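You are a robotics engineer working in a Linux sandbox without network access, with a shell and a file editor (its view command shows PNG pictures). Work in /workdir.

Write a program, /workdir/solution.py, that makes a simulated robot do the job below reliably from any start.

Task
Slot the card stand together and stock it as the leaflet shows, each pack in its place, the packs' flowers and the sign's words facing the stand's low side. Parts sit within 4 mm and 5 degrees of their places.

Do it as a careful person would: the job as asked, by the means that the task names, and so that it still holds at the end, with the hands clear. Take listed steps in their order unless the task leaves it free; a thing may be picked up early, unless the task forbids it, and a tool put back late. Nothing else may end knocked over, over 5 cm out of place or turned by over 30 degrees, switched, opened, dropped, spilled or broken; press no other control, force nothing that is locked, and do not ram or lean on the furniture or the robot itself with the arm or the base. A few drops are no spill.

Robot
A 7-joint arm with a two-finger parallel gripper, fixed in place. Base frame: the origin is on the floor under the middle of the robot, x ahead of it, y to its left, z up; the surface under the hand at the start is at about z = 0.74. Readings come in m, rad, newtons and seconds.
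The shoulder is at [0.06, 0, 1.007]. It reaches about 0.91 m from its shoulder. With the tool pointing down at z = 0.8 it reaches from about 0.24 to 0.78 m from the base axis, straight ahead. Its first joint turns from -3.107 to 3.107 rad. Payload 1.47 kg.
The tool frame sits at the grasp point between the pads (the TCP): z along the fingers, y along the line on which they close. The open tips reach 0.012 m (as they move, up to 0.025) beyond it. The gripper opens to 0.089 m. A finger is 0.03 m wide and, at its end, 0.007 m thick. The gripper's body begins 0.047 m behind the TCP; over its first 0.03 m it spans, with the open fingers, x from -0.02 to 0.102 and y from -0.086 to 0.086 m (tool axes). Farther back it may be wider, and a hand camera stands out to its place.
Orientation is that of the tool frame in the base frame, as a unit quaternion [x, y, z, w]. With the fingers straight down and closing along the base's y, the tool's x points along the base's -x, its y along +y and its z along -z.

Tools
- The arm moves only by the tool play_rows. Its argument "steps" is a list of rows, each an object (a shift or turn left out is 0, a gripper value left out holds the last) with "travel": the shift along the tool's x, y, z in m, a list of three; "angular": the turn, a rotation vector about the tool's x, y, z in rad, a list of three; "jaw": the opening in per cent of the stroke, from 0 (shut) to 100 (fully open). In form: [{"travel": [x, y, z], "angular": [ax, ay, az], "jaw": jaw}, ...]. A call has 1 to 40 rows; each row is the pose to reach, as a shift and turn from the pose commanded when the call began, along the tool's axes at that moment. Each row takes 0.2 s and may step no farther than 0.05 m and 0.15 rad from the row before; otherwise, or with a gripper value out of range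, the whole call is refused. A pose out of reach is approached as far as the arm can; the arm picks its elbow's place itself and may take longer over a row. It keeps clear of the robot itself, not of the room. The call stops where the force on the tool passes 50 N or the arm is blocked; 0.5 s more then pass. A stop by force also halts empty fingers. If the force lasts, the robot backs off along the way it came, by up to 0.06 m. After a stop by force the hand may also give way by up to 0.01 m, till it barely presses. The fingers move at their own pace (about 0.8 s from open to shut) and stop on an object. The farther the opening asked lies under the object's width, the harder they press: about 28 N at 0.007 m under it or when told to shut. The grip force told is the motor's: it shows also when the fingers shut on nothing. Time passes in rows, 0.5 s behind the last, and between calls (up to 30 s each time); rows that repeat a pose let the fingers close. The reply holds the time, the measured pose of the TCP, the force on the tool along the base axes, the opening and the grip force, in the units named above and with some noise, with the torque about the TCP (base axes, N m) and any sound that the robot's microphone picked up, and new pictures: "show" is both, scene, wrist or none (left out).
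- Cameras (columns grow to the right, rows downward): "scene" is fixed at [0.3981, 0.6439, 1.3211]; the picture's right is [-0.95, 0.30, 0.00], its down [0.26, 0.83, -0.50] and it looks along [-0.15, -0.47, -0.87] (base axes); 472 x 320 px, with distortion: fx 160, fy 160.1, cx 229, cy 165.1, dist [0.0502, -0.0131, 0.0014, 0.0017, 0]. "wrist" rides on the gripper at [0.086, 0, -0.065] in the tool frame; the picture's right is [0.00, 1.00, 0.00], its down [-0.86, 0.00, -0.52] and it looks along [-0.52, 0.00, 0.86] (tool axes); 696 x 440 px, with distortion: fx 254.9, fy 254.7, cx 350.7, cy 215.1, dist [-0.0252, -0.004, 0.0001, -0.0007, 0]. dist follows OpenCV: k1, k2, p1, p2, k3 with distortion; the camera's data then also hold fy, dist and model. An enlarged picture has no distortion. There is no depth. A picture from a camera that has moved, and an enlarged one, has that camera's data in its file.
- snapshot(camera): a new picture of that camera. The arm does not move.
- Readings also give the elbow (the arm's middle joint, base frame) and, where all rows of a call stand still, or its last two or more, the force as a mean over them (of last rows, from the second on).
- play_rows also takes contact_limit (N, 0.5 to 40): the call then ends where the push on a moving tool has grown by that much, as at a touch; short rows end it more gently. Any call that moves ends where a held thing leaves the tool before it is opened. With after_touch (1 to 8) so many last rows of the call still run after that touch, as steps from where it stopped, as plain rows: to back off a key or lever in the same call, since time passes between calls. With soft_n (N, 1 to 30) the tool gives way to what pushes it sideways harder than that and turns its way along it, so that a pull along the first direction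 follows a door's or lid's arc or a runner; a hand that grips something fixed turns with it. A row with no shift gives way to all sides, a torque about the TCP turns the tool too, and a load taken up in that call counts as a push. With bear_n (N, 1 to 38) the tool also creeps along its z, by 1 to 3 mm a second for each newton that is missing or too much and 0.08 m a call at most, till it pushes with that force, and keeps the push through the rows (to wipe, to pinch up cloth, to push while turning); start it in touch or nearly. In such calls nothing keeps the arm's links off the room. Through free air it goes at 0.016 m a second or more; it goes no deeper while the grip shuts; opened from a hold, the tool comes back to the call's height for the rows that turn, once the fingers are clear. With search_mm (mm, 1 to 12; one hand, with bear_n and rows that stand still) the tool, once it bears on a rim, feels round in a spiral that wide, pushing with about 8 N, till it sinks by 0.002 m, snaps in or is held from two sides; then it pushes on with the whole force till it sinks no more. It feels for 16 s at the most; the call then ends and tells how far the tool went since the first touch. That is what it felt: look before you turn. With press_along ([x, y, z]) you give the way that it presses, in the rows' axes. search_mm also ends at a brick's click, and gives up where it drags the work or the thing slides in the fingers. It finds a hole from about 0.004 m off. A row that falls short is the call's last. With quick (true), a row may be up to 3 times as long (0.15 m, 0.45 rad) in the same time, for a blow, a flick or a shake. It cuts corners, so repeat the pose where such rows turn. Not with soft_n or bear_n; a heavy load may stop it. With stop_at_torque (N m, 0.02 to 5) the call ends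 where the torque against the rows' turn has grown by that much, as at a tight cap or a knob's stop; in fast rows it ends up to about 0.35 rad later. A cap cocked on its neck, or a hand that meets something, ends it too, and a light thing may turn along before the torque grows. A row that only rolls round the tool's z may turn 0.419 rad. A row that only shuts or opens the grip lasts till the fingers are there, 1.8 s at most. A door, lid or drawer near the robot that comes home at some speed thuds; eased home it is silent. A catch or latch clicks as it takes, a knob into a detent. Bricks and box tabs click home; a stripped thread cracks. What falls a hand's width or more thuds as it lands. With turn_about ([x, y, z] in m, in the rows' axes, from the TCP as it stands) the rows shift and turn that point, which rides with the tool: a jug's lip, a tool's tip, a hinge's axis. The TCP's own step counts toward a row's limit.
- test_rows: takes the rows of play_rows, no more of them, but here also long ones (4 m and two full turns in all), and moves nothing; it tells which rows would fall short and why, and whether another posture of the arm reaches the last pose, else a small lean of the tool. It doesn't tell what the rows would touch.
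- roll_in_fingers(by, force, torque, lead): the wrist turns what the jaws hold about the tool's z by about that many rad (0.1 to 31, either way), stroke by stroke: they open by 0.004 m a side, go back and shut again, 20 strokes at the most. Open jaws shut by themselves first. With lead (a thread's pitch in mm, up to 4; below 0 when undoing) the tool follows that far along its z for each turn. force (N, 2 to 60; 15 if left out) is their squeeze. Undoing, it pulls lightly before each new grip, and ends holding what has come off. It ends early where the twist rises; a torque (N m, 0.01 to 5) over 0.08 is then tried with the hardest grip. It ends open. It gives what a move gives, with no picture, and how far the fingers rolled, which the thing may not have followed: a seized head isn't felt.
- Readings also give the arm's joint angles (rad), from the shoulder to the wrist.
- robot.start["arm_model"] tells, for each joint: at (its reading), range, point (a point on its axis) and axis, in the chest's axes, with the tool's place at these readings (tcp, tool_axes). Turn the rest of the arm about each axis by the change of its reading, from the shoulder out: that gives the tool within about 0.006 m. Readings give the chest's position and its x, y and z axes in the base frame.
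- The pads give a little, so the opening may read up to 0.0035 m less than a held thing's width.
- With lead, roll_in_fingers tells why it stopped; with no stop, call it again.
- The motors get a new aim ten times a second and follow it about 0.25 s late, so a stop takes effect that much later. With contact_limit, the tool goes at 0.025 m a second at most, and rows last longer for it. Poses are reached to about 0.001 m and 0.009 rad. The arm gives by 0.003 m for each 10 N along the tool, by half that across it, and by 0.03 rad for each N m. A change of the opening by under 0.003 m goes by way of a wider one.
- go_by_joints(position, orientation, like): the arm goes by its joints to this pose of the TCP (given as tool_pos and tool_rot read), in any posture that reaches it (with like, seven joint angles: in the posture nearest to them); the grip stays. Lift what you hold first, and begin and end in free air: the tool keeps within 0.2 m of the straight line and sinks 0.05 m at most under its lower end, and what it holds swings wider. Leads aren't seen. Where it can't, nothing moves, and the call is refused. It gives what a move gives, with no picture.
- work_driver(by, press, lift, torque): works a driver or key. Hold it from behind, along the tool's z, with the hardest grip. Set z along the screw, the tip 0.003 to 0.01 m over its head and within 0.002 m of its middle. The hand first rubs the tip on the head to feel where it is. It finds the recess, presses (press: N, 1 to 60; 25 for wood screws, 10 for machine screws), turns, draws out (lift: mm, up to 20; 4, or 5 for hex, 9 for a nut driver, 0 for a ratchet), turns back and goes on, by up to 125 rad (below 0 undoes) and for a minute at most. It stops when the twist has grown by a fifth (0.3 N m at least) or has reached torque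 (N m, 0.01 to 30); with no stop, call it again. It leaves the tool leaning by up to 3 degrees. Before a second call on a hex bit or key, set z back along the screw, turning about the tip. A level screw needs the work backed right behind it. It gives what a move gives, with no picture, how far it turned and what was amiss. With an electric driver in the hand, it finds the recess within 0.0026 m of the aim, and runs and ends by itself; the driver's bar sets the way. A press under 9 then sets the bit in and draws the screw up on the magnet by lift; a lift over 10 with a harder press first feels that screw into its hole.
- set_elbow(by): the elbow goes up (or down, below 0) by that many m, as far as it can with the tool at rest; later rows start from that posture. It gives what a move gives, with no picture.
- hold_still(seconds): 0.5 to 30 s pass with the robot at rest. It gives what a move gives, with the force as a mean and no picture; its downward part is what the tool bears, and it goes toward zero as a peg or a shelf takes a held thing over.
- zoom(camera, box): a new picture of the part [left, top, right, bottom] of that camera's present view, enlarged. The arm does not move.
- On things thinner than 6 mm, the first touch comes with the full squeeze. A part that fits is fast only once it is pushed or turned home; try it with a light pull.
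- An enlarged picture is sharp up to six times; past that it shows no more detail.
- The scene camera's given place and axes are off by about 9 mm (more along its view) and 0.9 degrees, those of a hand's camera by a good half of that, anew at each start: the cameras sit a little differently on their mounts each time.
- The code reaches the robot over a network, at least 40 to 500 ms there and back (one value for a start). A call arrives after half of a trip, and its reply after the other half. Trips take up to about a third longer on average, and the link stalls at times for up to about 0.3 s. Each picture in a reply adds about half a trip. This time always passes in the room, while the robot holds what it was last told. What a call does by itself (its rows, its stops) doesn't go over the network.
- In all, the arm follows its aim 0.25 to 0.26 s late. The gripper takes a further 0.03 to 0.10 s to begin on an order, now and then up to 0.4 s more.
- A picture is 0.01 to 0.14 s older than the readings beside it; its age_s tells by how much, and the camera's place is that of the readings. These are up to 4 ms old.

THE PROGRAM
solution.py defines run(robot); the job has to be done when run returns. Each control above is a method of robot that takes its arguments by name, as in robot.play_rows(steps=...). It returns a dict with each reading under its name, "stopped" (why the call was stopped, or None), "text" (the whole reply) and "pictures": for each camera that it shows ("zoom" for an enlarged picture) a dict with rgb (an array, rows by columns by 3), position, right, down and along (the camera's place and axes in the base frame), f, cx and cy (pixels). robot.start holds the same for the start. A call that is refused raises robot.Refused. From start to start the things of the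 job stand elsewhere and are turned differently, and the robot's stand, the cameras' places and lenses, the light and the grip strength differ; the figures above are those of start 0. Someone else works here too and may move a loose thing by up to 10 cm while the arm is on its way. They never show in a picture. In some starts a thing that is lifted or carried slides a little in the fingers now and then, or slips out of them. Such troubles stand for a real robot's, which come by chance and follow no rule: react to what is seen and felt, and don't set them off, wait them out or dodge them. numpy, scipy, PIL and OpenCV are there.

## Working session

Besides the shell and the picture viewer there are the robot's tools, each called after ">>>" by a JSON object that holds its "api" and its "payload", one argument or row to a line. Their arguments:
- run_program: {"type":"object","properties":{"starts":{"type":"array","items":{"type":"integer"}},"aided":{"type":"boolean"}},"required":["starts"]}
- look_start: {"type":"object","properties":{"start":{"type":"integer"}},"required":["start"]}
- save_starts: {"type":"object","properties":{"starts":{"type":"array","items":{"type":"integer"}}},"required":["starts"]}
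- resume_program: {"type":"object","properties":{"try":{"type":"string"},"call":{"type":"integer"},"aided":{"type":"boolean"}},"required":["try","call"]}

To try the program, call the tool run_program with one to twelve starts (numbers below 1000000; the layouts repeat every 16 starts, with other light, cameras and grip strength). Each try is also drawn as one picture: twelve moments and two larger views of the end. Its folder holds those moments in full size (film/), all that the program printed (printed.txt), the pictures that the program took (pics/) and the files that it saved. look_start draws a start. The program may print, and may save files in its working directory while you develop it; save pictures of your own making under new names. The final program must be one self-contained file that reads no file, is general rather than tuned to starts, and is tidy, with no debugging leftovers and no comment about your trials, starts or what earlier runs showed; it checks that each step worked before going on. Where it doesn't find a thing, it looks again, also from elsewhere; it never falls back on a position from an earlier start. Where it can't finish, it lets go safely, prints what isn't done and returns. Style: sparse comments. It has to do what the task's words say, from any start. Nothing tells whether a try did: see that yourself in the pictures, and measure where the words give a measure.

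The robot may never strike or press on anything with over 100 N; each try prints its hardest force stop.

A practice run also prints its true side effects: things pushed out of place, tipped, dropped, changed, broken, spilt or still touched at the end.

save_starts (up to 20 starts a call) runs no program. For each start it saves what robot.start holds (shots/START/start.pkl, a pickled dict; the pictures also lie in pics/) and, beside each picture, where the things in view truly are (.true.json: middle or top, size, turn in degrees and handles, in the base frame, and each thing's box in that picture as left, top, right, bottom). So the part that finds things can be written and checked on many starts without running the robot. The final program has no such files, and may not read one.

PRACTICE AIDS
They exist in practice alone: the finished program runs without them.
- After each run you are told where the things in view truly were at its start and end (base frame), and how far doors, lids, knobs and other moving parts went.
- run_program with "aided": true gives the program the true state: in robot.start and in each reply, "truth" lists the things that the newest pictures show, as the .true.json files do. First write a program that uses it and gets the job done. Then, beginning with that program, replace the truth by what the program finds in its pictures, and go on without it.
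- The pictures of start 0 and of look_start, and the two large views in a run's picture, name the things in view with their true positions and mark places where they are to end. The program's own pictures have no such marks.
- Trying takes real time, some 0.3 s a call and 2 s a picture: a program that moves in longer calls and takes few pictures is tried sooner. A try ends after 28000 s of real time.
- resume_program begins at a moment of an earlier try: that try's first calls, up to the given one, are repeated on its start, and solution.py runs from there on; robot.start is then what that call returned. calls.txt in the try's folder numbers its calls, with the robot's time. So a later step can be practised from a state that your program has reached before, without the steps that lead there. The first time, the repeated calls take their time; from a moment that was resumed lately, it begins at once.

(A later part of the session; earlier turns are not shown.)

```bash
cd /workdir && cat src/e_scene.py
```

```text
# ---------------------------------------------------------------- what stands where

TABLE = 740.0
# How high a part stands in its rack, and up to where the rack hides it.
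RACKED = {PACK: (1, 16), TALL_PANEL: (1, 19), SIDE: (1, 19), SHELF: (6, 7), LOW_PANEL: (1, 19),
          SIGN: (1, 14), DIVIDER: (2, 12)}
FAR_SHIFTS = np.array([(x, y, 0, 0, 0, turn) for x in range(-120, 121, 6) for y in range(-120, 121, 6)
                       for turn in np.arange(-10, 11) * 0.04])
SURE, LIKELY = 0.75, 0.62


def gap_between(body, other):
    if norm(body.middle - other.middle) > body.shape.radius + other.shape.radius:
        return np.inf
    return other.distance(body.points).min()


def carry(bodies, move):
    for body in bodies:
        body.pose = move @ body.pose


def face_points(x, ys, zs):
    return np.array([(x, y, z) for y in ys for z in zs], float)


class Scene:
    def __init__(self, foot):
        self.foot, self.loose, self.placed, self.racks = foot, [], [], []
        self.board, self.back_edge = Body(BOARD, foot.pose), None

    @property
    def stand(self):
        return [self.foot] + self.placed

    @property
    def things(self):
        return self.stand + self.loose

    @property
    def bodies(self):
        return self.things + self.racks

    @property
    def level(self):
        return self.foot.pose[2, 3]

    @property
    def top(self):
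        return max([self.level + SIDE.size[2]] + [b.corners[:, 2].max() for b in self.things])

    # ---- room

    def off_mat(self, points):
        return (abs(apply(inverse(self.board.pose), points) - BOARD.middle) - BOARD.size / 2)[:, :2].max(1)

    def ground(self, points):
        """The height of the mat, the table, the sloping leaflet behind them, or unknown things far off."""
        beyond, behind = self.off_mat(points), apply(inverse(self.back_edge), points)[:, 0]
        rise = np.maximum(1.45 * behind, 0.8 * (beyond - 80)).clip(0, 260)
        return self.level + np.where(beyond < 0, MAT_TOP - 1, TABLE_TOP + rise)

    def clearance(self, points, ignored=None, enough=12.0):
        least = min(enough, (points[:, 2] - self.ground(points)).min())
        points = points[points[:, 2] < self.top + enough]
        for body in self.bodies:
            if body is not ignored and least > 0:
                low, high = body.corners.min(0) - least, body.corners.max(0) + least
                near = points
                for axis in (2, 1, 0):
                    near = near[(near[:, axis] > low[axis]) & (near[:, axis] < high[axis])]
                least = body.distance(near).min(initial=least)
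        return least

    def lift_needed(self, points, berth):
        """How far the points must rise to pass over all that is within the berth of them."""
        floor = self.ground(points).clip(self.level + 15) if self.racks else self.top
        lift = (floor - points[:, 2]).max()
        for body in self.bodies:
            centre, sizes, angle = cv2.minAreaRect(body.corners[:, :2].astype(np.float32))
            q = apply(inverse(pose((*centre, 0), np.radians(angle) * Z)), points)
            near = (abs(q[:, :2]) < np.array(sizes) / 2 + berth).all(1)
            if near.any():
                lift = max(lift, body.corners[:, 2].max() - points[near, 2].min())
        return lift

    def share_seen(self, body, eye):
        return in_sight(body.points, eye, self.bodies).mean()

    # ---- the kit as it is laid out

    def find_board(self, views):
        self.racks = [Body(shape, self.board.pose) for shape in RACKS]
        if not any(self.follow([self.board] + self.racks, views, far=far) for far in (False, True)):
            raise Setback('the work board was not found')
        self.back_edge = self.board.pose @ pose((BOARD.high[0] + 4) * X)

    def rack_top(self, shape):
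        return self.level + RACKED[shape][1]

    def refit(self, body, views):
        return fit(body, views, self.bodies, (2, 2, 2, 0.02, 0.02, 0.03), self.rack_top(body.shape))

    def locate_near(self, shape, T, views):
        body, turn = Body(shape, T), 3 / norm(shape.size[:2] / 2)
        others = [b for b in self.things if norm(b.middle - body.middle) > 1]
        search(body, views, others, (2, 2, 2, 0.01, 0.01, turn), self.rack_top(shape), count=300)
        fit(body, views, others, (2, 2, 2, 0.02, 0.02, 0.03), self.rack_top(shape))
        return body

    def find_racked(self, shape, count, field, views):
        found = []
        for T in field.candidates(shape, pose(RACKED[shape][0] * Z), 13, 80):
            if len(found) < count + 10 and all(gap_between(Body(shape, T), b) > 1 for b in self.things):
                found.append(self.locate_near(shape, T, views))
        for _ in range(count):
            best = max(found, key=lambda b: b.support, default=None)
            if best is None or best.support < 0.68:
                return
            self.loose.append(best)
            found = [b for b in found if gap_between(b, best) > 1]
            for body in found:
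                if norm(body.middle - best.middle) < 120:
                    self.refit(body, views)

    # ---- colours and print

    def share_printed(self, body, views, probes, normal, plain, plain_normal):
        """The share of the probes whose colour is not that of the plain card, if they are seen."""
        differs = []
        for view in views:
            ground = colours_on(body, plain, plain_normal, view, self.bodies)
            if len(ground) > 2:
                card, colours = np.median(ground, 0), colours_on(body, probes, normal, view, self.bodies)
                differs += list((abs(tint_of(colours) - tint_of(card)) > 0.45 * abs(tint_of(card))) if normal[0] < 0
                                else colours.sum(1) < 0.8 * card.sum())
        return np.mean(differs) if len(differs) > 10 else None

    def print_agrees(self, body, views):
        """From 0 to over 1: how well the print lies where the model has it, the picture on -x."""
        if body.shape is SIGN:
            front = self.share_printed(body, views, face_points(-2, range(-58, 59, 4), (20, 37)), -X,
                                       face_points(0, range(-50, 51, 10), [45]), Z)
            return 0.45 if front is None else front
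        margin = ((-32, 32), range(70, 101, 5))
        front = self.share_printed(body, views, face_points(-9, range(-20, 21, 4), (85, 90)), -X,
                                   face_points(-9, *margin), -X)
        back = self.share_printed(body, views, face_points(9, (-25, -23, -21, 21, 23, 25), range(56, 61)), X,
                                  face_points(9, *margin), X)
        return (0.45 if front is None else front) + min(back or 0, 0.25)

    def orient(self, body, views, flips):
        """Turns the model over so that it faces as the thing does."""
        first, ranked = replace(body), []
        for flip in flips:
            body.pose = first.flipped(flip).pose
            merit = fit(body, views, self.bodies, (1, 1, 1, 0.01, 0.01, 0.01), pivot=body.shape.middle)
            if body.shape in (PACK, SIGN):
                merit += 0.3 * self.print_agrees(body, views)
            ranked.append((merit + 0.004 * (body.pose[2, 2] + (not ranked)), body.pose, body.support))
        note('orient', body.shape.name, [round(r[0], 3) for r in ranked])  #dbg
        _, body.pose, body.support = max(ranked, key=lambda entry: entry[0])

    def hue_of(self, pack, views):
        rim = np.arange(70, 101, 5)
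        patches = [(face_points(0, range(-25, 26, 5), [105]), Z)]
        for side in (1, -1):
            patches += [(face_points(9 * side, (-32, 32), rim), side * X),
                        (face_points(0, [37 * side], rim), side * Y)]
        return np.angle(sum(tint_of(colours_on(pack, *patch, view, self.bodies)).sum()
                            for patch in patches for view in views))

    def name_packs(self, views):
        packs = [b for b in self.loose if b.shape is PACK and not b.colour]
        names = [name for name in HUES if name not in [b.colour for b in self.things]]
        hues = [self.hue_of(pack, views) for pack in packs]
        note('hues', np.degrees(hues))  #dbg
        misses = wrap(np.subtract.outer(hues, np.radians([HUES[name] for name in names]))) ** 2
        for i, j in zip(*linear_sum_assignment(misses)):
            packs[i].colour = names[j]

    # ---- things that have moved

    def follow(self, bodies, views, held=(), far=False):
        """Moves bodies that belong together to where the views show them; tells whether they do."""
        lead, before = bodies[0], bodies[0].pose
        others = [b for b in self.bodies if b is not lead] + list(held)
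        spread = np.array((2, 2, 0.3, 0.001, 0.001, 2.5 / lead.shape.radius))

        def adjust(method, riders, *arguments, **options):
            group = replace(lead, riders=tuple(riders))
            method(group, views, *arguments, self.level + 3, **options)
            carry(bodies, pose(group.pose[:3, 3], yaw_of(group.pose) * Z) @ inverse(lead.pose))
            return group.support

        racks = [body for body in bodies if body in self.racks]
        if far:
            adjust(search, bodies[1:], bodies[1:], (4, 4, 0.1, 0, 0, 0.02), count=2000, seeds=FAR_SHIFTS)
        expected = lead.pose
        adjust(search, racks, others, spread, count=300)
        support = adjust(fit, racks, others, spread, prior=expected)
        note(' ', lead.shape.name, round(support, 2), show(inverse(before) @ lead.pose))  #dbg
        seen = support > (SURE if far else LIKELY)
        if not seen:
            carry(bodies, before @ inverse(lead.pose))
        return seen

    def relocate(self, views, held=()):
        """Finds the stand after a large shift, and the board if that went with it."""
        before, on_board = self.foot.pose, [self.board] + self.racks + self.loose
        if not self.follow(self.stand, views, held, far=True):
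            return False
        move = self.foot.pose @ inverse(before)
        carry(on_board, move)
        if not self.follow(on_board, views, held):
            carry(on_board, inverse(move))
        return True

    def measure(self, body, views, reach):
        """Fits the model where it is, unless the thing is clearly seen somewhere near."""
        others, middle = [b for b in self.bodies if b is not body], body.shape.middle
        arms = np.sqrt((body.shape.size ** 2).sum() - body.shape.size ** 2) / 2
        spread = reach * np.r_[1, 1, 1, 1 / arms]
        tilted, pushed = replace(body), replace(body)
        search(tilted, views, others, spread, pivot=middle)
        search(pushed, views, others, spread * np.repeat((2.5, 0.1), 3), pivot=middle)
        best = max((tilted, pushed), key=lambda guess: fit(guess, views, others, spread, pivot=middle))
        fit(body, views, others, (0.7, 0.7, 0.4, 0.01, 0.01, 0.01), pivot=middle)
        if best.support > body.support + 0.15 / len(views):
            body.pose, body.support = best.pose, best.support

    def settle(self, body):
        """Sets a model squarely on the mat if that is how the thing rests."""
        up = np.round(body.pose[2, :3])
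        square = pose(body.middle) @ turning(body.pose[:3, :3] @ unit(up), Z) @ pose(-body.middle) @ body.pose
        sink = apply(square, body.shape.corners)[:, 2].min() - self.level - MAT_TOP
        if norm(up) == 1 and abs(sink) < 2 and norm(apply(square, body.shape.corners) - body.corners).max() < 1.5:
            body.pose = shifted(square, -0.5 * sink * Z)

    def find_strays(self, shape, views):
        """Likely poses of a part that may lie anywhere and anyhow, the likeliest first."""
        blind = [view.without(self.things) for view in views]
        lines = lines_in_space(blind, self.level + np.arange(TABLE_TOP, 230, 3), 2 * shape.radius,
                               lambda points: self.ground(points) < self.level + 100)
        guesses = [guess for line in lines[:60]
                   for guess in poses_along(shape, line, blind, self.level + TABLE_TOP - 3, 2)]
        found = []
        for _, T in sorted(guesses, key=lambda guess: -guess[0])[:25]:
            body = Body(shape, T)
            self.measure(body, blind, 2)
            solid = self.things if abs(body.pose[2, :3]).max() > 0.995 else self.bodies
            if (body.support > 0.6 and all(gap_between(body, other) > -3 for other in solid)
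                    and (body.corners[:, 2] > self.ground(body.corners) - 5).all()):
                found.append(body)
        found.sort(key=lambda body: -body.support)
        found = [b for k, b in enumerate(found) if all(norm(b.middle - other.middle) > 5 for other in found[:k])]
        [note('  stray', round(b.support, 2), show(inverse(self.foot.pose) @ b.pose)) for b in found[:4]]  #dbg
        return found
```

```bash
cd /workdir && cat src/f_grasp.py
```

```text
# ---------------------------------------------------------------- where to hold and where to set down

STEEPEST = np.radians(62)
TIPPED = [np.array([i * 0.77, 0, j * 0.64]) for i in (1, -1) for j in (1, -1)]
RESTS = {SIDE: [Z, -X], SHELF: [Z, -Z, *TIPPED], DIVIDER: [Z, X, -X, Y, -Y], PACK: [Z, Y, -Y, -X, X],
         TALL_PANEL: [Z, Y, -Y, -Z], LOW_PANEL: [Z, Y, -Y, X, -X], SIGN: [Z, Y, -Y, X, -X]}


@dataclass(eq=False)
class Hold:
    """The tool's pose in a part's axes, the width between the pads, and how wide they come and go."""
    tool: np.ndarray
    width: float
    opening: float
    grip: Grip = None


def way_out(tool):
    """The steepest way along which the open fingers leave a thing."""
    return unit(Z - tool[:3, 1] * tool[2, 1])


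@lru_cache(maxsize=None)
def pinches(shape):
    """Places where the pads can close on a part, from its faces or its edges: (point, axis, width)."""
    found, ring = [], np.insert(shape.loops[0], 2, np.mean(shape.span), axis=1) @ shape.basis
    depths = np.arange(0.5, FULL_GAP - 8, 0.25)
    for a, b in zip(ring, np.roll(ring, -1, 0)):
        inward = np.cross(Z, unit(b - a) @ shape.basis.T) @ shape.basis
        count = int(norm(b - a) / 14 + 0.6)
        for point in a + np.outer(np.arange(count) + 0.5, b - a) / max(count, 1):
            across = depths[shape.distance(point + np.outer(depths, inward)) > 0].min(initial=np.inf)
            found.append((point + min(6, across / 2) * inward, shape.basis[2], np.ptp(shape.span)))
            if across < FULL_GAP and inward.sum() > 0:
                found.append((point + across / 2 * inward, inward, across))
    return found


class Planner:
    def __init__(self, scene, kinematics):
        self.scene, self.kinematics = scene, kinematics

    def has_room(self, body, T, hold, margin):
        """Whether the hand can come to the body at this pose, shut, open and leave."""
        tool = T @ hold.tool
        opened = apply(tool, hand_points(hold.opening))
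        sweep = [apply(tool, hand_points(hold.width))] + [opened + d * way_out(tool) for d in (0, 12, 28, 50)]
        return all(self.scene.clearance(points, body, margin) >= margin for points in sweep)

    def fitting_hold(self, step, body):
        """The pose of the body's model and a hold with which it can go straight to its seat, or None."""
        k, scene, shape, usual = self.kinematics, self.scene, step.shape, GRIPS[step.shape]
        width, seat = shape.size @ usual.axis, step.pose_at(scene.foot, step.drop)
        poses = sorted((b.pose for b in body.twins if b.pose[2, 2] > 0.6), key=lambda T: apart(T, seat)[1])
        for (reaches, margin, slack), T, grip, lean, rise in product(
                ((k.reaches_easily, 1.4, 14), (k.reaches, 1.2, 8), (k.reaches, 0.5, 4)),
                poses, (usual, usual.mirrored()), usual.leans, (0, 2, 3.5, 5)):
            hold = Hold(shifted(grip.tool(lean, width), rise * Z), width, width + slack, grip)
            grasp, seated = T @ hold.tool, seat @ hold.tool
            if (angle_between(grasp[:3, 2], -Z) < STEEPEST
                    and scene.clearance(apply(seated, hand_points(width + grip.slack)), step.part) > grip.slack / 6
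                    and self.has_room(step.part, T, hold, margin)
                    and reaches(grasp, shifted(grasp, (shape.size[2] + 15) * Z), seated)):
                return T, hold
        return None

    def lowered(self, body, point, axis, width, direction, side):
        """The deepest hold at this pinch that has room, with its pad area, or None."""
        tool = body.pose @ frame(point, np.cross(side * axis, direction), side * axis, direction)
        up, pad = way_out(tool), (PAD + tip_reach(width) * Z) @ tool[:3, :3].T
        leading = pad[pad @ up < (pad @ up).min() + 2].mean(0)
        tool = shifted(tool, -leading + ((leading - pad) @ up).max() * up)
        lowest = apply(tool, hand_points(width))[:, 2].min() - self.scene.level - MAT_TOP - 0.3
        for sink, slack in product(np.unique(np.minimum((14, 8, 4, 1), lowest / up[2]))[::-1], (12, 6)):
            hold = Hold(inverse(body.pose) @ shifted(tool, -sink * up), width, min(width + slack, FULL_GAP))
            pads = [apply(hold.tool, PAD + (0, y * (width / 2 - 0.6), tip_reach(width))) for y in (1, -1)]
            area = (np.maximum(*map(body.shape.distance, pads)) < 0).sum()
            if (area >= 14 and body.shape.distance(apply(hold.tool, hand_points(hold.opening))).min() > 2
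                    and self.has_room(body, body.pose, hold, 1.2)):
                return hold, area
        return None

    def holds_for(self, body, up):
        """Holds on a stray part with which it can be set down with that axis up, the best first."""
        options, now_up = [], body.pose[2, :3]
        for point, axis, width in pinches(body.shape):
            first = unit(np.cross(axis, np.roll(axis, 1)))
            for angle, side in product(np.radians(np.arange(0, 360, 15)), (1, -1)):
                direction = first * np.cos(angle) + np.cross(axis, first) * np.sin(angle)
                leans = angle_between(direction, -now_up), angle_between(direction, -up)
                if max(leans) < STEEPEST:
                    cost = norm(point - body.shape.centroid) / 60 + np.square(leans).sum()
                    options.append((cost, point, axis, width, direction, side))
        options.sort(key=lambda option: option[0])
        holds = ((cost, self.lowered(body, *pinch)) for cost, *pinch in options[:500])
        holds = ((cost - 0.5 * np.log(min(found[1], 300)), found[0]) for cost, found in holds
                 if found and self.kinematics.reaches(body.pose @ found[0].tool))
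        ranked = [(cost - 0.5 * self.kinematics.reaches_easily(body.pose @ hold.tool), hold)
                  for cost, hold in islice(holds, 30)]
        return [hold for _, hold in sorted(ranked, key=lambda entry: entry[0])]

    def spots(self, body, up):
        """Poses that rest the body on free mat with that axis up, roomy and near ones first."""
        scene, shape, cell = self.scene, body.shape, 2
        size = BOARD.size[:2]
        corner = scene.board.pose @ pose((*BOARD.low[:2], 0))
        free = np.zeros((size[::-1] / cell).astype(int), np.uint8)
        free[8:-8, 12:-1] = 1
        for other in scene.bodies:
            if other is not body:
                outline = apply(inverse(corner), other.corners)[:, :2] / cell
                cv2.fillConvexPoly(free, cv2.convexHull(outline.astype(np.int32)), 0)
        room = cv2.distanceTransform(free, cv2.DIST_L2, 5) * cell
        places, ranked = np.argwhere(room[::7, ::7] > 12)[:, ::-1] * 7 * cell, []
        for yaw in np.arange(8) * np.pi / 4:
            rest = pose(turn=yaw * Z) @ turning(unit(up), Z) @ pose(-shape.middle)
            height = scene.level + MAT_TOP - corner[2, 3] - apply(rest, shape.corners)[:, 2].min()
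            cells = ((places[:, None] + apply(rest, shape.points[::4])[:, :2]) / cell).astype(int)
            cells = cells.clip(0, np.array(room.shape[::-1]) - 1)
            turn = apart(corner @ rest, body.pose)[1]
            for place, least in zip(places, room[cells[..., 1], cells[..., 0]].min(1)):
                if least > 10:
                    T = corner @ shifted(rest, (*place, height))
                    way = norm(apply(T, shape.middle)[:2] - body.middle[:2])
                    ranked.append((0.06 * way + 4 * turn - min(least, 36), T))
        return [T for _, T in sorted(ranked, key=lambda entry: entry[0])]

    def slots(self, body, up):
        """Poses that stand a thin part in a free slot of the panels' rack with that axis up."""
        if np.ptp(body.shape.span) > 4 or up[0]:
            return []
        rest = turning(up, Z) @ pose(-body.shape.middle)
        rest = shifted(rest, (RACKED[LOW_PANEL][0] - apply(rest, body.shape.corners)[:, 2].min()) * Z)
        stood = [Body(body.shape, self.scene.board.pose @ pose((x, y, 0)) @ flip @ rest)
                 for x, y, flip in product(COMB_SLOTS, [np.mean(COMBS)] if up[2] else COMBS, FLIPS[:2])]
        others = [other for other in self.scene.things if other is not body]
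        return sorted((b.pose for b in stood if all(gap_between(b, other) > 5 for other in others)),
                      key=lambda T: np.dot(apart(T, body.pose), (1, 100)))

    def spot_for(self, step, hold, up):
        body, tried = step.part, []
        if angle_between(hold.tool[:3, 2], -unit(up)) > STEEPEST:
            return None
        for T in self.slots(body, up) + self.spots(body, up):
            if len(tried) < 60 and all(np.dot(apart(T, other), (1, 100)) > 35 for other in tried):
                tried.append(T)
                if (self.has_room(body, shifted(T, 3 * Z), hold, 3 if body.shape is not SHELF else 0.5)
                        and self.kinematics.reaches_easily(T @ hold.tool, shifted(T, 80 * Z) @ hold.tool)
                        and (up[2] < 1 or self.fitting_hold(step, replace(body, pose=T)))):
                    return T
        return None

    def turning_hold(self, step):
        """A hold with which a stray part can be set down so that it is handier, or None."""
        for up in RESTS[step.shape]:
            for hold in self.holds_for(step.part, unit(up))[step.misses:][:6]:
                if self.spot_for(step, hold, up) is not None:
                    return hold
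        return None
```

```bash
cd /workdir && cat src/g_job.py
```

```text
# ---------------------------------------------------------------- the job

WIDE_BERTH = 110
MOST_MOVES = 14
NUDGES = ((0, 0), (0, 0), (0.7, 0), (-0.7, 0), (0, 0.8), (0, -0.8), (1.4, 0), (-1.4, 0))


class Job:
    def __init__(self, robot):
        self.arm = Arm(robot)
        self.kinematics = self.arm.kinematics
        self.steps = leaflet()
        self.scene = self.planner = None
        self.held = self.hold = self.watch = None

    # ---- moving about

    def move(self, *waypoints, **how):
        arm = self.arm
        arrived = arm.move(*waypoints, **how)
        if self.held:
            self.held.pose = arm.pose @ inverse(self.hold.tool)
            if arm.gap < max(self.hold.width / 2, self.hold.width - 4) or 'left the tool' in str(arm.reply['stopped']):
                self.held = None
                raise Setback('it slipped out of the fingers')
        return arrived

    def bulk(self, tool, gap, sag):
        """Points of the hand and of what it holds, the latter as if it had slid down a little."""
        points = apply(tool, hand_points(round(max(self.arm.gap, gap or 0)))[::9])
        if not self.held:
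            return points
        return np.vstack([points, apply(tool @ inverse(self.hold.tool), self.held.shape.points[::3]) - sag * Z])

    def raised(self, tool, margin):
        return shifted(tool, max(0, self.scene.top + margin - self.bulk(tool, FULL_GAP, 0)[:, 2].min()) * Z)

    def route(self, goal, gap, berth, margin):
        path = self.arm.arc_to(goal, self.hold.tool[2, :3] if self.held and self.hold.grip else -Z)
        lifts = np.pad([max(0, margin + self.scene.lift_needed(self.bulk(T, gap, margin), berth)) for T in path], 1)
        heights = np.max([lifts[:-2], lifts[1:-1], lifts[2:]], axis=0) + [T[2, 3] for T in path]
        heights = np.minimum(np.maximum.accumulate(heights), np.maximum.accumulate(heights[::-1])[::-1])
        return [shifted(T, (height - T[2, 3]) * Z) for T, height in zip(path, heights)]

    def travel(self, goal, gap=None):
        """Goes to the goal, or as near above it as is clear of everything."""
        arm = self.arm
        for berth, margin in ((WIDE_BERTH, 20), (25, 20), (15, 12), (10, 6))[bool(self.held):]:
            path = self.route(goal, gap, berth, margin)
            if self.kinematics.reaches(*path[::2], path[-1]):
                break
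        if self.move(*path, gap=gap, rest=3):
            return
        if not (self.swing_over(goal) and self.move(path[-1], gap=gap, rest=3)):
            raise Setback(f"the arm did not get there ({arm.reply['stopped']})")

    def swing_over(self, goal):
        """Goes high above the goal by the joints, which also sets the elbow right."""
        above = self.raised(self.arm.aim, 70)
        self.move(above, rest=0)
        return self.arm.pose[2, 3] > above[2, 3] - 15 and self.arm.take_posture(self.raised(goal, 70))

    # ---- looking

    def look_at(self, target, camera_side, lean, distance, points=None):
        """A list with the view from there, empty if that is out of reach."""
        arm, goal = self.arm, viewpoint(target, camera_side, lean, distance)
        if not self.kinematics.reaches_easily(goal):
            return []
        if not self.held and (arm.is_contorted() or apart(arm.aim, goal)[1] > 0.7):
            self.swing_over(goal)
        self.travel(goal, None if self.held else FULL_GAP)
        return [arm.picture(points)]

    def glances(self, body, points, distance, turn=0.0):
        """Views of the body from one side after another, the most telling first."""
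        eyes = [body.middle + distance * (0.62 * heading(yaw_of(self.scene.foot.pose) + turn + k * np.pi / 4) + Z)
                for k in range(8)]
        rays = unit(np.array(eyes) - body.middle)
        sides = unit(np.cross(rays, Z))
        merits = ([self.scene.share_seen(body, eye) for eye in eyes]
                  + 0.3 * abs(rays @ body.pose[:3, :3] @ body.shape.basis[2]))
        for _ in eyes:
            facing = sides @ heading(self.kinematics.bearing(body.middle) + 0.9 * self.kinematics.swing(self.arm.aim))
            k = np.argmax(merits + 0.08 * abs(facing))
            merits[k] = -np.inf
            for view in self.look_at(eyes[k] - distance * Z, np.copysign(1, facing[k]) * sides[k], 10, distance, points):
                merits -= 0.4 * (sides @ sides[k]).clip(0)
                yield view

    def survey(self, swing=0.0):
        board, views = self.scene.board, []
        depth, length, _ = BOARD.size
        box = block_points(((-depth / 2 - 20, depth / 2 + 20), (-170, 170), (0, 110)), 9999)
        stations = np.linspace(70 - length / 2, length / 2 - 70, int(length / 160))
        for lean, row in ((34, stations), (4, stations[::-1])):
            for y in row:
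                patch, side = board.pose @ pose(y * Y), heading(yaw_of(board.pose) + swing)
                looks = (self.look_at(patch[:3, 3], side, lean + ease * (19 - lean), 370, apply(patch, box))
                         for ease in (0, 0.5, 1))
                views += next(filter(None, looks), [])
        return views

    # ---- finding the kit

    def find_foot(self):
        arm, k = self.arm, self.kinematics
        first = k.bearing(arm.pose[:3, 3])
        for distance, turn in product((520, 430, 610), (0, -0.6, 0.6, -1.2, 1.2, -1.8, 1.8)):
            side = heading(first + turn)
            target = k.shoulder * (1, 1, 0) + distance * side + (TABLE + 8) * Z
            if not arm.take_posture(viewpoint(target, side, 22, 430)):
                continue
            arm.set_gap(FULL_GAP)
            views = [arm.picture()]
            field = EdgeField(views, pose(target, (first + turn) * Z), (280, 420))
            feet = [Body(FOOT, T) for T in field.candidates(FOOT, np.eye(4), 1, 4)]
            feet += [foot.flipped(HALF_TURN) for foot in feet]
            for foot in feet:
                search(foot, views, [], (6, 6, 12, 0.01, 0.01, 0.05))
                fit(foot, views, [], (9, 9, 15, 0.02, 0.02, 0.1), reaches=(4, 3, 2, 2))
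            feet = [f for f in feet if f.support > 0.8 and views[0].sees(f.corners, []).mean() > 0.5]
            if feet:
                return max(feet, key=lambda f: f.support)
        raise Setback('the foot was not found')

    def foot_in(self, view):
        foot = Body(FOOT, self.scene.foot.pose)
        search(foot, [view], [], (10, 10, 10, 0.01, 0.01, 0.02), count=1500)
        fit(foot, [view], [], (20, 20, 20, 0.04, 0.04, 0.1), reaches=(3, 2, 1, 1, 0.7, 0.5))
        return foot

    def study_foot(self):
        """Looks at the foot from all round, which tells its pose and the lens's errors."""
        foot, views = self.scene.foot, []
        bearing = self.kinematics.bearing(foot.middle)
        overview = self.look_at(foot.middle, heading(bearing), 16, 465)
        for swing, lean, distance in ((1.5, 0, 250), (1.4, 42, 320), (-1.5, 38, 310), (-2.5, 12, 260)):
            views += self.look_at(foot.middle, heading(bearing + swing), lean, distance,
                                  apply(foot.pose, FOOT.corners * 1.3))
        fits = {view: self.foot_in(view) for view in overview + views}
        views = [view for view, body in fits.items() if body.support > SURE]
        note('foot views', [round(b.support, 2) for b in fits.values()])  #dbg
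        if len(views) < 4 or not overview:
            raise Setback('the foot was not seen well enough')
        reconcile(self.arm.lens, foot, views, [fits[view].pose for view in views])
        self.scene.orient(foot, views, FLIPS[:2])
        if min(fit(replace(foot), [view], [], (1, 1, 1, 0.003, 0.003, 0.01)) for view in views) < SURE:
            raise Setback('the views of the foot disagree')
        self.scene.board.pose = foot.pose
        self.scene.find_board(views)
        return views

    def missing(self, shape):
        return sum(s.shape is shape for s in self.steps) - sum(b.shape is shape for b in self.scene.loose)

    def find_kit(self):
        lens = self.arm.lens
        self.scene = scene = Scene(self.find_foot())
        self.planner, foot = Planner(scene, self.kinematics), scene.foot
        views = self.study_foot()
        for swing in (0, 0.9):
            views += self.survey(swing)
            views += self.look_at(foot.middle, scene.board.pose[:3, 0], 10, 300, apply(foot.pose, FOOT.corners * 1.5))
            again = self.foot_in(views[-1])
            if again.support < SURE or apart(again.pose, foot.pose)[0] > 2:
                raise Setback('the kit was moved meanwhile')
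            calibrate(lens, [foot], views, [scene.level + 3], (3, 2, 2, 1.5, 1, 1, 0.7))
            field = EdgeField(views, scene.board.pose, BOARD.size[:2] / 2 + 60)
            for shape in RACKED:
                scene.find_racked(shape, self.missing(shape), field, views)
            if not any(map(self.missing, RACKED)):
                break
        for body in scene.loose:
            scene.refit(body, views)
        floors = [scene.level + 3] + [scene.rack_top(body.shape) for body in scene.loose]
        calibrate(lens, scene.things, views, floors, (1, 0.7, 0.5))
        foot.pose = pose(foot.pose[:3, 3], yaw_of(foot.pose) * Z)
        scene.follow([scene.board] + scene.racks, views)
        for body in scene.loose:
            if body.shape in (PACK, SIGN):
                scene.orient(body, views, FLIPS[:2])
        scene.name_packs(views)
        note('lens', lens.error * [1, 1, 1, 1e3, 1e3, 1e3, 1e3], show(foot.pose), show(inverse(foot.pose) @ scene.board.pose))  #dbg
        [note(' ', b.shape.name, b.colour, round(b.support, 2), show(inverse(foot.pose) @ b.pose)) for b in scene.loose]  #dbg

    # ---- finding one part

    def inspect(self, step):
        """Measures the step's part afresh; forgets it and says so if it is not there."""
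        scene, body, expected, views = self.scene, step.part, step.part.pose, []
        near_stand = norm((body.middle - scene.foot.middle)[:2]) < 110
        points = np.vstack([body.corners - 12, body.corners + 12] + [scene.foot.corners] * int(near_stand))
        for view in islice(self.glances(body, points, 205, 0.3 * step.misses), 4):
            views.append(view)
            if near_stand:
                scene.follow(scene.stand, views)
            body.pose, others = expected, [other for other in scene.things if other is not body]
            scene.measure(body, [v.without(others) for v in views], 3)
            note('  seen', round(body.support, 2), show(inverse(step.seat_on(scene.foot)) @ body.pose))  #dbg
            if body.support > 0.8 and step.is_seated(scene.foot):
                break
            if len(views) >= 3 - (body.pose[2, 2] > 0.999) and not 0.45 < body.support < 0.85:
                break
        if body.support < (0.55 if step.is_seated(scene.foot) else 0.7):
            scene.loose.remove(body)
            body.pose = expected
            return False
        if body.shape in (PACK, SIGN) or not step.is_seated(scene.foot):
            scene.orient(body, views, FLIPS)
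        scene.settle(body)
        scene.name_packs(views)
        return True

    def rounds_of_views(self, step):
        if step.part:
            place = Body(PACK, pose((*step.part.middle[:2], self.scene.level - 20)))
            box = apply(place.pose, block_points(((-150, 150), (-150, 150), (20, 120)), 9999))
            yield list(islice(self.glances(place, box, 330, 0.3 * step.misses), 5))
        for swing in (0, 1.2, -1.2):
            yield self.survey(swing + 0.1 * step.misses)

    def search_for(self, step):
        for views in self.rounds_of_views(step):
            for step.part in self.scene.find_strays(step.shape, views)[:3]:
                self.scene.loose.append(step.part)
                if self.inspect(step) and step.part.colour == step.colour:
                    return
        step.part = None
        step.misses += 3
        raise Setback('it was not found')

    # ---- handling one part

    def look_again(self, body, hold):
        arm, scene = self.arm, self.scene
        above = shifted(body.pose @ hold.tool, (body.shape.size[2] - hold.grip.tip[2] + 55) * Z)
        options = [T for T in (above @ pose(-50 * Y), above @ pose(50 * Y)) if self.kinematics.reaches_easily(T)]
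        self.travel(max(options, key=lambda T: scene.share_seen(body, (T @ CAMERA)[:3, 3]), default=above),
                    hold.opening)
        before = body.pose
        fit(body, [arm.picture(body.corners, 15)], scene.bodies, (1, 1, 0.2, 0.003, 0.003, 0.02))
        note('  look', round(body.support, 2), show(inverse(before) @ body.pose))  #dbg
        if body.support < SURE:
            body.pose = before
            raise Setback('it is not where it was')

    def close_up(self):
        return self.arm.picture(apply(self.held.pose, np.array(self.hold.grip.watched, float)), 0)

    def pick(self, body, hold):
        arm, scene, grasp = self.arm, self.scene, body.pose @ hold.tool
        clear = shifted(grasp, 45 * way_out(grasp))
        self.travel(clear, hold.opening)
        body.support = 0.0
        for goal in (clear, grasp):
            arrived = self.move(goal, pace=4.9, limit=5, rest=1) or apart(arm.pose, goal)[0] < 2.5
            if not arrived:
                break
        if arrived:
            arm.set_gap(0)
        note('  gap', round(arm.gap, 1), hold.width, arm.reply['force'], show(inverse(grasp) @ arm.pose))  #dbg
        if not (arrived and -3.6 < arm.gap - hold.width < 1.5):
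            arm.set_gap(hold.opening)
            self.move(shifted(arm.aim, 45 * way_out(grasp)), pace=5, rest=0)
            raise Setback('the fingers did not close on it as planned')
        slid = inverse(grasp) @ arm.pose
        hold.tool = hold.tool @ pose(slid[:3, 3] * (1, 0, 1), turn_of(slid) * Y)
        self.held, self.hold = body, hold
        scene.loose.remove(body)
        if hold.grip:
            view = self.close_up()
            seen = Body(body.shape, view.tool @ inverse(hold.tool))
            fit(seen, [view], scene.bodies, (1, 1, 1, 0.003, 0.003, 0.01), pivot=np.array(hold.grip.watched[0], float))
            self.watch = Watch(seen, view, scene.bodies, hold.grip.axis)
        if not self.move(shifted(arm.aim, 22 * way_out(grasp)), pace=5, rest=0):
            raise Setback('it did not come free')

    def align(self, step, views):
        """Measures the stand and how the part sits in the fingers."""
        scene, body, hold, axis = self.scene, self.held, self.hold, self.hold.grip.axis
        seated = apply(step.seat_on(scene.foot), step.shape.corners)
        views.append(self.arm.picture(np.vstack([body.corners, seated, scene.foot.corners])))
        body.pose = views[-1].tool @ inverse(hold.tool)
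        fit(body, views[-1:], scene.bodies, np.r_[0.3 + 0.2 * axis, 0.01 - 0.005 * axis],
            pivot=np.array(hold.grip.tip, float))
        note('  held', round(body.support, 2), show(hold.tool @ inverse(views[-1].tool) @ body.pose))  #dbg
        hold.tool = inverse(body.pose) @ views[-1].tool
        if not scene.follow(scene.stand, views, [body]):
            raise Setback('the stand is not where it was')

    def lower(self, tool_at, bottom, mouth, limit, pace=2.0):
        """Lowers the part, circling at the mouth and wherever it sticks; tells how far down it got."""
        def height():
            return (self.arm.pose - tool_at(0))[2, 3]

        radius = 0.9
        while True:
            top, path = height(), []
            z = top + 1
            while z > bottom:
                share = (mouth + 1.5 - z) / 4
                circling = 0 < share < 1
                z = max(bottom, z - (0.3 if circling else pace))
                path.append(shifted(tool_at(z), radius * share * heading(4.3 * z)) if circling else tool_at(z))
            if self.move(*path, pace=5, limit=limit, rest=1) or not max(bottom, 0) + 1.2 < height() < top - 1.2:
                note('  down', round(height(), 1), bottom, self.arm.reply['force'], str(self.arm.reply['stopped'])[:4])  #dbg
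                return height()
            note('  stuck', round(height(), 1))  #dbg
            mouth, radius = height(), 1.6

    def insert(self, step):
        foot, views, misses = self.scene.foot, [], 0
        halts = [h for h in (step.way[0][2], step.halt, step.drop or -3) if h]

        def tool_at(height):
            return step.pose_at(foot, height, NUDGES[misses]) @ self.hold.tool

        self.travel(tool_at(halts[0]))
        while halts:
            if misses != 1 and self.watch.has_slid(self.close_up(), self.scene.bodies):
                raise Setback('it has slid in the fingers')
            self.align(step, views)
            limit, pace = (5, 4) if halts[0] == step.way[0][2] else (8, 2)
            if self.lower(tool_at, halts[0], step.mouth, limit, pace) < max(halts[0], 0) + 2.2:
                halts.pop(0)
                continue
            misses += 1
            if misses == len(NUDGES):
                raise Setback('it does not go in')
            views.clear()
            self.move(shifted(self.arm.aim, 5 * Z), pace=2)
        self.release(step.seat_on(foot), self.hold.grip.slack)

    def release(self, at, *slacks):
        body, hold = self.held, self.hold
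        body.pose, body.support, self.held = at, 0.0, None
        self.scene.loose.append(body)
        for slack in slacks:
            self.arm.set_gap(hold.width + slack)
        self.move(shifted(self.arm.aim, 36 * way_out(self.arm.aim)), pace=6, rest=0)

    def measure_in_hand(self):
        """Only a part that is wide between the pads shows the camera enough of itself."""
        body, hold = self.held, self.hold
        if hold.width > 8:
            view, axis = self.arm.picture(body.corners, 30), abs(hold.tool[:3, 1])
            seen, pads = Body(body.shape, view.tool @ inverse(hold.tool)), apply(hold.tool, 18 * Z)
            spread = np.r_[7 - 6.6 * axis, 0.005 + 0.12 * axis]
            search(seen, [view], self.scene.bodies, spread, pivot=pads, count=3000)
            fit(seen, [view], self.scene.bodies, spread, pivot=pads)
            note('  in hand', round(seen.support, 2), show(hold.tool @ inverse(view.tool) @ seen.pose))  #dbg
            if seen.support > SURE:
                hold.tool = inverse(seen.pose) @ view.tool

    def set_down(self, step):
        spots = (self.planner.spot_for(step, self.hold, up) for up in RESTS[step.shape])
        spot = next((T for T in spots if T is not None), None)
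        if spot is None:
            raise Setback('there is no room to set it down')
        note('  spot', show(inverse(self.scene.foot.pose) @ spot))  #dbg
        self.travel(spot @ self.hold.tool)
        self.measure_in_hand()

        def tool_at(height):
            return shifted(spot, height * Z) @ self.hold.tool

        self.move(tool_at((self.arm.aim - tool_at(0))[2, 3]), rest=0)
        if apply(spot, step.shape.corners)[:, 2].min() > self.scene.level:
            self.lower(tool_at, -3, np.inf, 6)
        else:
            self.move(tool_at(-3), pace=2.5, limit=6 if self.hold.width < 8 else 3, rest=1)
        note('  set', show(inverse(spot) @ self.held.pose), self.arm.reply['force'])  #dbg
        self.release(spot, 3.2, self.hold.opening - self.hold.width)

    # ---- the steps

    def advance(self, step):
        """Takes the step's part one move nearer to its seat, or tells that it is there."""
        scene = self.scene
        if step.part is None:
            step.part = min((b for b in scene.loose if (b.shape, b.colour) == (step.shape, step.colour)),
                            key=lambda b: norm(b.middle - self.kinematics.shoulder), default=None)
        known = step.part in scene.loose and step.part.support > SURE
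        if not known and not (step.part in scene.loose and self.inspect(step)):
            self.search_for(step)
        body = step.part
        if step.is_seated(scene.foot):
            body.pose = step.seat_on(scene.foot)
            scene.loose.remove(body)
            scene.placed.append(body)
            return True
        fitting = self.planner.fitting_hold(step, body)
        body.pose, hold = fitting or (body.pose, self.planner.turning_hold(step))
        if hold is None:
            body.support = 0.0
            raise Setback('the hand cannot get hold of it')
        note('  hold', bool(fitting), hold.width, hold.opening, show(hold.tool), 'lean', round(np.degrees(angle_between((body.pose @ hold.tool)[:3, 2], -Z))))  #dbg
        if fitting and known:
            self.look_again(body, hold)
        self.pick(body, hold)
        (self.insert if fitting else self.set_down)(step)
        return False

    def find_stand(self, turn):
        scene, held, views = self.scene, [self.held] if self.held else [], []
        if scene.follow(scene.stand, [self.arm.picture(scene.foot.corners, 15)], held):
            return
        self.move(self.raised(self.arm.aim, 40))
        for y in (0, -200, 200):
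            views += self.look_at(apply(scene.board.pose, y * Y), heading(yaw_of(scene.board.pose) + turn), 16, 450)
            if not y and scene.follow(scene.stand, views, held):
                return
        if not scene.relocate(views, held):
            raise Setback('the stand was not found')

    def recover(self, step):
        lift = self.scene.lift_needed(self.bulk(self.arm.aim, None, 20), 25)
        self.move(shifted(self.arm.aim, max(lift, 0) * Z), pace=6)
        self.find_stand(0.5 * np.sin(step.misses - 1))
        if self.held:
            self.set_down(step)

    def complete(self, step):
        upset = False
        note(step.name, self.arm.reply['clock'], 'call', self.arm.robot.calls)  #dbg
        for moves in range(MOST_MOVES):
            if moves + step.misses > MOST_MOVES:
                break
            try:
                if upset:
                    self.recover(step)
                upset = False
                if self.advance(step):
                    return
            except Setback as setback:
                print(f'{step.name}: {setback}')
                step.misses, upset = step.misses + 1, True
        raise Setback(f'the {step.name} could not be put in its place')

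    def set_up(self):
        for _ in range(3):
            try:
                return self.find_kit()
            except Setback as setback:
                print(f'finding the kit: {setback}')
        raise Setback('the kit was not found')

    def review(self):
        """Looks at the whole stand; parts that are out of their seats count as loose again."""
        scene = self.scene
        whole = Body(PACK, scene.foot.pose @ pose(40 * Z))
        views = list(islice(self.glances(whole, np.vstack([b.corners for b in scene.stand]), 250), 4))
        if not scene.follow(scene.stand, views):
            scene.relocate(views)
        for step in self.steps:
            body = step.part
            if sum(view.sees(body.points, scene.bodies).mean() for view in views) > 0.4:
                scene.measure(body, views, 1.5)
                note('review', body.shape.name, round(body.support, 2), show(inverse(step.seat_on(scene.foot)) @ body.pose), scene.print_agrees(body, views) if body.shape in (PACK, SIGN) else '')  #dbg
                if body.support < 0.5 or not step.is_seated(scene.foot):
                    body.support = 0.0
                    scene.placed.remove(body)
                    scene.loose.append(body)

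    def open_steps(self):
        return [step for step in self.steps if not self.scene or step.part not in self.scene.placed]

    def work(self):
        self.set_up()
        for _ in range(2):
            for step in self.open_steps():
                self.complete(step)
            self.review()
            if not self.open_steps():
                return

    def leave(self):
        """Lowers what is still held until it rests, lets go and takes the hand clear."""
        if self.held:
            self.arm.move(shifted(self.arm.aim, -300 * Z), pace=4, limit=4)
            self.release(self.held.pose, 8)
        if self.scene:
            self.arm.move(self.raised(self.arm.aim, 80))


def run(robot):
    job = Job(robot)
    try:
        job.work()
    except (Setback, robot.Refused) as trouble:
        print(f'Stopped: {trouble}.')
    job.leave()
    undone = ', '.join(step.name for step in job.open_steps())
    print(f'Not done: {undone}.' if undone else 'The stand is built and stocked.')
```

```bash
cd /workdir && sed -n 84,160p src/b_vision.py; cat dev/build.sh; cat dev/tail_debug.py; cat dev/load.py; cat /tmp/f1.py; cat dev/ed.py
```

```text
    def sees(self, points, bodies):
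        seen = self.free[self.cell(self.project(points))] > 0
        seen[seen] = in_sight(points[seen], self.eye, bodies)
        return seen

    def edges(self, blur):
        level = max(0, int(round(2 * np.log2(max(blur, 1.0)))))
        if not self._edges:
            self._edges[None] = edge_map(self.rgb, self.free)
        if level not in self._edges:
            self._edges[level] = smooth(self._edges[None], 2 ** (level / 2)) * 2 ** (level / 2)
        return self._edges[level]

    def edge_along(self, pixels, t, blur):
        e = self.edges(blur)[self.cell(pixels)]
        return e[..., 0] * (t[..., 1] ** 2 - t[..., 0] ** 2) - e[..., 1] * 2 * t[..., 0] * t[..., 1]

    def match(self, points, tangents, poses, blur):
        """How well the edge points lie on the picture's edges, for each pose."""
        turns = poses[:, :3, :3].transpose(0, 2, 1)
        world = points @ turns + poses[:, None, :3, 3]
        pixels = self.project(world)
        along = unit(self.project(world + tangents @ turns) - pixels)
        return self.edge_along(pixels, along, blur * self.scale_at(world[0].mean(0))).mean(1)

    def without(self, bodies):
        """A copy that is blind along the edges of these bodies."""
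        rest = copy(self)
        rest.free, rest._edges = self.free.copy(), {}
        for body in bodies:
            seen = Sighting(body, self, bodies)
            dashes = seen.points[:, None] + seen.tangents[:, None] * [[-2], [2]]
            cv2.polylines(rest.free, list(np.rint(self.project(apply(body.pose, dashes))).astype(np.int32)),
                          False, 0, 3)
        return rest

    def nearest_edges(self, pixels, normals, reach):
        """Offset to the likeliest edge along each normal, and that edge's contrast."""
        half = np.ceil(reach.max() * 1.5) + 1
        steps = np.arange(-half, half + 0.1, 0.5)
        along = normals[:, ::-1] * (1, -1)
        profile = 0
        for k in (-1.5, -0.5, 0.5, 1.5):
            at = (pixels + k * along)[:, None] + steps[:, None] * normals[:, None]
            profile = profile + cv2.remap(self.rgb, at.astype(np.float32), None, cv2.INTER_CUBIC,
                                          borderMode=cv2.BORDER_REPLICATE) / 4
        slope = norm(profile[:, 3:] - profile[:, :-3]) / 1.5
        a, b, c = slope[:, :-2], slope[:, 1:-1], slope[:, 2:]
        offsets = steps[2:-3] + 0.25 + 0.25 * (a - c) / np.minimum(a - 2 * b + c, -1e-6)
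        merit = ((b >= a) & (b > c)) * b ** 0.7 * np.exp(-0.5 * (offsets / reach[:, None]) ** 2)
        best = np.arange(len(b)), merit.argmax(1)
        return offsets[best].clip(-half, half), b[best] * (merit[best] > 0)


class Sighting:
    """The edge points of one body, and of those that ride on it, that one view shows."""

    def __init__(self, body, view, others, floor=-np.inf):
        self.view, rows = view, []
        for member in (body, *body.riders):
            shape, world = member.shape, member.points
            to_eye = unit(apply(inverse(member.pose), view.eye) - shape.points)
            facing = np.maximum((to_eye * shape.first).sum(1), (to_eye * shape.second).sum(1))
            keep = (facing > 0.08) & (world[:, 2] > floor)
            keep[keep] = view.sees(world[keep], [member] + [b for b in others if b is not member])
            into = inverse(body.pose) @ member.pose
            rows.append((apply(into, shape.points[keep]), shape.tangents[keep] @ into[:3, :3].T,
                         np.where(shape.outer[keep], 1.0, 0.15)))
        self.points, self.tangents, self.weights = map(np.concatenate, zip(*rows))

    def scores(self, poses, blur):
        pick = slice(None, None, len(self.points) // 250 + 1)
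        return len(self.points) * np.concatenate(
            [self.view.match(self.points[pick], self.tangents[pick], poses[i:i + 2000], blur)
             for i in range(0, len(poses), 2000)])

#!/bin/bash
cd /workdir
if [ "$1" = final ]; then cat src/[a-z]_*.py | grep -v '#dbg$' > solution.py
else cat src/[a-z]_*.py dev/tail_debug.py > solution.py; [ -n "$1" ] && echo "$1" >> solution.py; fi
python3 -c "exec(open('/workdir/solution.py').read())"


# ---- development harness
import builtins, pickle, time, traceback, base64, zlib
np.set_printoptions(precision=2, suppress=True, linewidth=200, legacy='1.25')
_log, _jobs, _states, RESUME, UNTIL = [], [], [], None, None
_SH = {s.name: s for s in (FOOT, SIDE, SHELF, TALL_PANEL, LOW_PANEL, DIVIDER, PACK, SIGN)}
def show(T): return '%s %s' % (T[:3, 3], np.degrees(turn_of(T)))
def note(*a): builtins.print(*a, file=_log[0], flush=True)
def print(*a): note('!!', *a, 'call', _jobs[0].arm.robot.calls, 'pic', len(_states)); builtins.print(*a)
def _pack(b):
    s = b.shape
    return (s.name, b.pose.copy(), b.colour, b.support)
def _unpack(b): return Body(_SH[b[0]], b[1].copy(), b[2], b[3])
def _state(j):
    s, a = j.scene, j.arm
    d = dict(call=a.robot.calls, gap=a.gap, lens=a.lens.error.copy(), truth=a.robot.truth, biases=list(a.biases[-12:]), step=(j.open_steps() + [j.steps[-1]])[0].name,
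             held=j.held and _pack(j.held), in_hand=j.held and inverse(j.hold.tool), kin=dict(a.kinematics.__dict__), cam={k: a.camera[k] for k in ('f', 'cx', 'cy')})
    if s:
        d.update(foot=_pack(s.foot), board=s.board.pose, back=s.back_edge, **{k: [_pack(b) for b in getattr(s, k)] for k in ('loose', 'placed')},
                 parts=[t.part and (s.things.index(t.part) if t.part in s.things else _pack(t.part)) for t in j.steps])
    return d
def _scene(d):
    s = Scene(_unpack(d['foot'])); s.board.pose = d['board']; s.back_edge = d['back']; s.racks = [Body(r, d['board']) for r in RACKS]
    for k in ('loose', 'placed'): setattr(s, k, [_unpack(b) for b in d[k]])
    return s
def _steps(d, s):
    steps = leaflet()
    for t, p in zip(steps, d['parts']): t.part = p and (s.things[p] if isinstance(p, int) else _unpack(p))
    return steps
_run, _init, _picture, _complete, _set_up = run, Job.__init__, Arm.picture, Job.complete, Job.set_up
def _job_init(self, robot):
    _jobs.append(self)
    if not RESUME: return _init(self, robot)
    d = pickle.loads(zlib.decompress(base64.b64decode(RESUME)))
    a = self.arm = Arm.__new__(Arm); a.robot, a.reply, a.lens, a.biases = robot, robot.start, Lens(), d['biases']
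    a.lens.correct(d['lens']); a.camera = dict(d['cam'], rgb=np.zeros((440, 696, 3)))
    a.kinematics = self.kinematics = Kinematics.__new__(Kinematics); a.kinematics.__dict__ = d['kin']
    a.reply = robot.hold_still(seconds=0.5); a.aim = a.pose
    self.scene = _scene(d); self.planner = Planner(self.scene, a.kinematics); self.steps = _steps(d, self.scene)
    self.held = self.hold = self.watch = None
    Job.set_up = lambda self: None
def _new_picture(self, *a, **k):
    v = _picture(self, *a, **k); j = _jobs[0]
    _states.append(dict(_state(j), who=[f.name for f in traceback.extract_stack()[-5:-1]]))
    if j.held and self.robot.truth and _states[-1]['who'][-1] in ('close_up', 'measure_in_hand'):
        T = v.tool @ inverse(j.hold.tool); m = apply(T, j.held.shape.middle)
        t = min(self.robot.truth, key=lambda t: norm(np.array(t['centre']) * 1000 - m))
        off = (np.array(t['centre']) * 1000 - m + np.mean(self.biases, 0)[:3]) @ T[:3, :3]
        if 2 < norm(off) < 30: note('    TRUE SLIP', t['name'], off, t.get('tilt'))
    return v
def _new_complete(self, step):
    if step.name == UNTIL: raise Setback('until')
    _complete(self, step)
    pickle.dump(_states, open('states.pkl', 'wb'))
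Job.__init__, Arm.picture, Job.complete = _job_init, _new_picture, _new_complete
class _Spy:
    def __init__(s, r): s.r, s.calls, s.truth, s.start, s.Refused, s.f = r, 0, None, r.start, r.Refused, open('replies.txt', 'w')
    def __getattr__(s, n):
        def call(**k):
            s.calls += 1
            try: r = getattr(s.r, n)(**k)
            except s.Refused as e:
                builtins.print(s.calls, n, 'REFUSED', e, file=s.f, flush=True); note('REFUSED', n, e); raise
            s.truth = r.get('truth')
            builtins.print(s.calls, n, [f.name for f in traceback.extract_stack()[-5:-1] if f.name != 'move'], len(k.get('steps', ())), {q: r.get(q) for q in ('clock', 'tool_pos', 'force', 'finger_gap', 'grip_force', 'joint angles', 'stopped')},
                           [l for l in r['text'].split('\n') if 'sound' in l.lower() or 'hear' in l.lower() or 'short' in l.lower()], file=s.f, flush=True)
            return r
        return call
def run(robot):
    _log.append(open('log.txt', 'w')); t = time.time()
    try: _run(_Spy(robot))
    except Exception:
        note(traceback.format_exc()); builtins.print(traceback.format_exc()[-400:])
    builtins.print('real', round(time.time() - t), 'cpu', round(time.process_time()))
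    pickle.dump(_states, open('states.pkl', 'wb'))
import pickle,time,sys,numpy as np
np.set_printoptions(precision=2,suppress=True,linewidth=170)
import glob
for f in sorted(glob.glob('/workdir/src/[a-z]_*.py')):
    exec(open(f).read())
exec(open('/workdir/dev/tail_debug.py').read()); print=note=builtins.print; Job.__init__=_init; Arm.picture=_picture
def draw(view,bodies,others=None,floor=-1e9,scale=1):
    im=cv2.resize(view.rgb.astype(np.uint8),None,fx=scale,fy=scale,interpolation=cv2.INTER_CUBIC)
    for b in bodies:
        s=Sighting(b,view,others or bodies,floor)
        for p in view.project(apply(b.pose,s.points)):
            cv2.circle(im,tuple(np.rint(((p+.5)*scale-.5)*16).astype(int)),12,(255,0,0),-1,cv2.LINE_AA,4)
    return im
def save(name,ims,cols):
    h=max(i.shape[0] for i in ims);w=max(i.shape[1] for i in ims)
    out=np.zeros((h*((len(ims)+cols-1)//cols),w*cols,3),np.uint8)
    for k,i in enumerate(ims): out[k//cols*h:k//cols*h+i.shape[0],k%cols*w:k%cols*w+i.shape[1]]=i
    cv2.imwrite(name,out[...,::-1])
def show(T): return '%s %s'%(T[:3,3],np.degrees(turn_of(T)))
import json,os
SH={s.name:s for s in (FOOT,SIDE,SHELF,TALL_PANEL,LOW_PANEL,DIVIDER,PACK,SIGN)}
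unpack=_unpack; scene_of=_scene
def load_run(run):
    d=glob.glob('/workdir/runs/'+run)[0]; S=pickle.load(open(d+'/states.pkl','rb'))
    files=sorted(glob.glob(d+'/pics/*zoom.png'),key=lambda f:int(os.path.basename(f).split('_')[0]))
    files=files[len(files)-len(S):]
    for s,f in zip(S,files):
        s['file']=f
        if 'board' not in s: s['board']=S[18]['foot'][1]; s['back']=s['board']@pose(161*X)
    return S
def view_of(s,lens=None):
    p=json.load(open(s['file'][:-3]+'json')); p['rgb']=cv2.imread(s['file'])[...,::-1]
    if lens is None: lens=Lens(); lens.correct(s['lens'])
    return View(p,s['gap'],lens)
KL=np.array([1,1,1,1e3,1e3,1e3,1e3])
exec(open('/workdir/dev/load.py').read())
ims=[]
for run,I in (('019_start1',range(128,133)),('019_start4',range(236,241)),('019_start10',range(70,75)),('015_start6',range(110,115)),('019_start12',range(219,223))):
    S=load_run(run); sc=scene_of(S[I[-1]]); V=[view_of(S[i]) for i in I]; t=time.time()
    print([S[i]['who'][-3] for i in I])
    sc.follow([sc.board]+sc.racks,V); sc.follow(sc.stand,V); print(time.time()-t)
    if run in('019_start1','019_start12'):
      for v in V[-2:]:
        b=v.without(sc.bodies+[sc.board]); ims.append((v.rgb*(.5+.5*b.free[...,None])).astype(np.uint8))
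save('/tmp/m.png',ims,2)
import re
class F:
    def __init__(s,n):
        import glob
        s.p=glob.glob('/workdir/src/%s*.py'%n)[0]; s.t=open(s.p).read()
    def r(s,a,b):
        assert s.t.count(a)==1,(s.t.count(a),a); s.t=s.t.replace(a,b); s.w(); return s
    def between(s,a,b,new):
        i=s.t.index(a); j=s.t.index(b,i+1) if b else len(s.t); s.t=s.t[:i]+new+s.t[j:]; s.w(); return s
    def w(s): open(s.p,'w').write(s.t)
```

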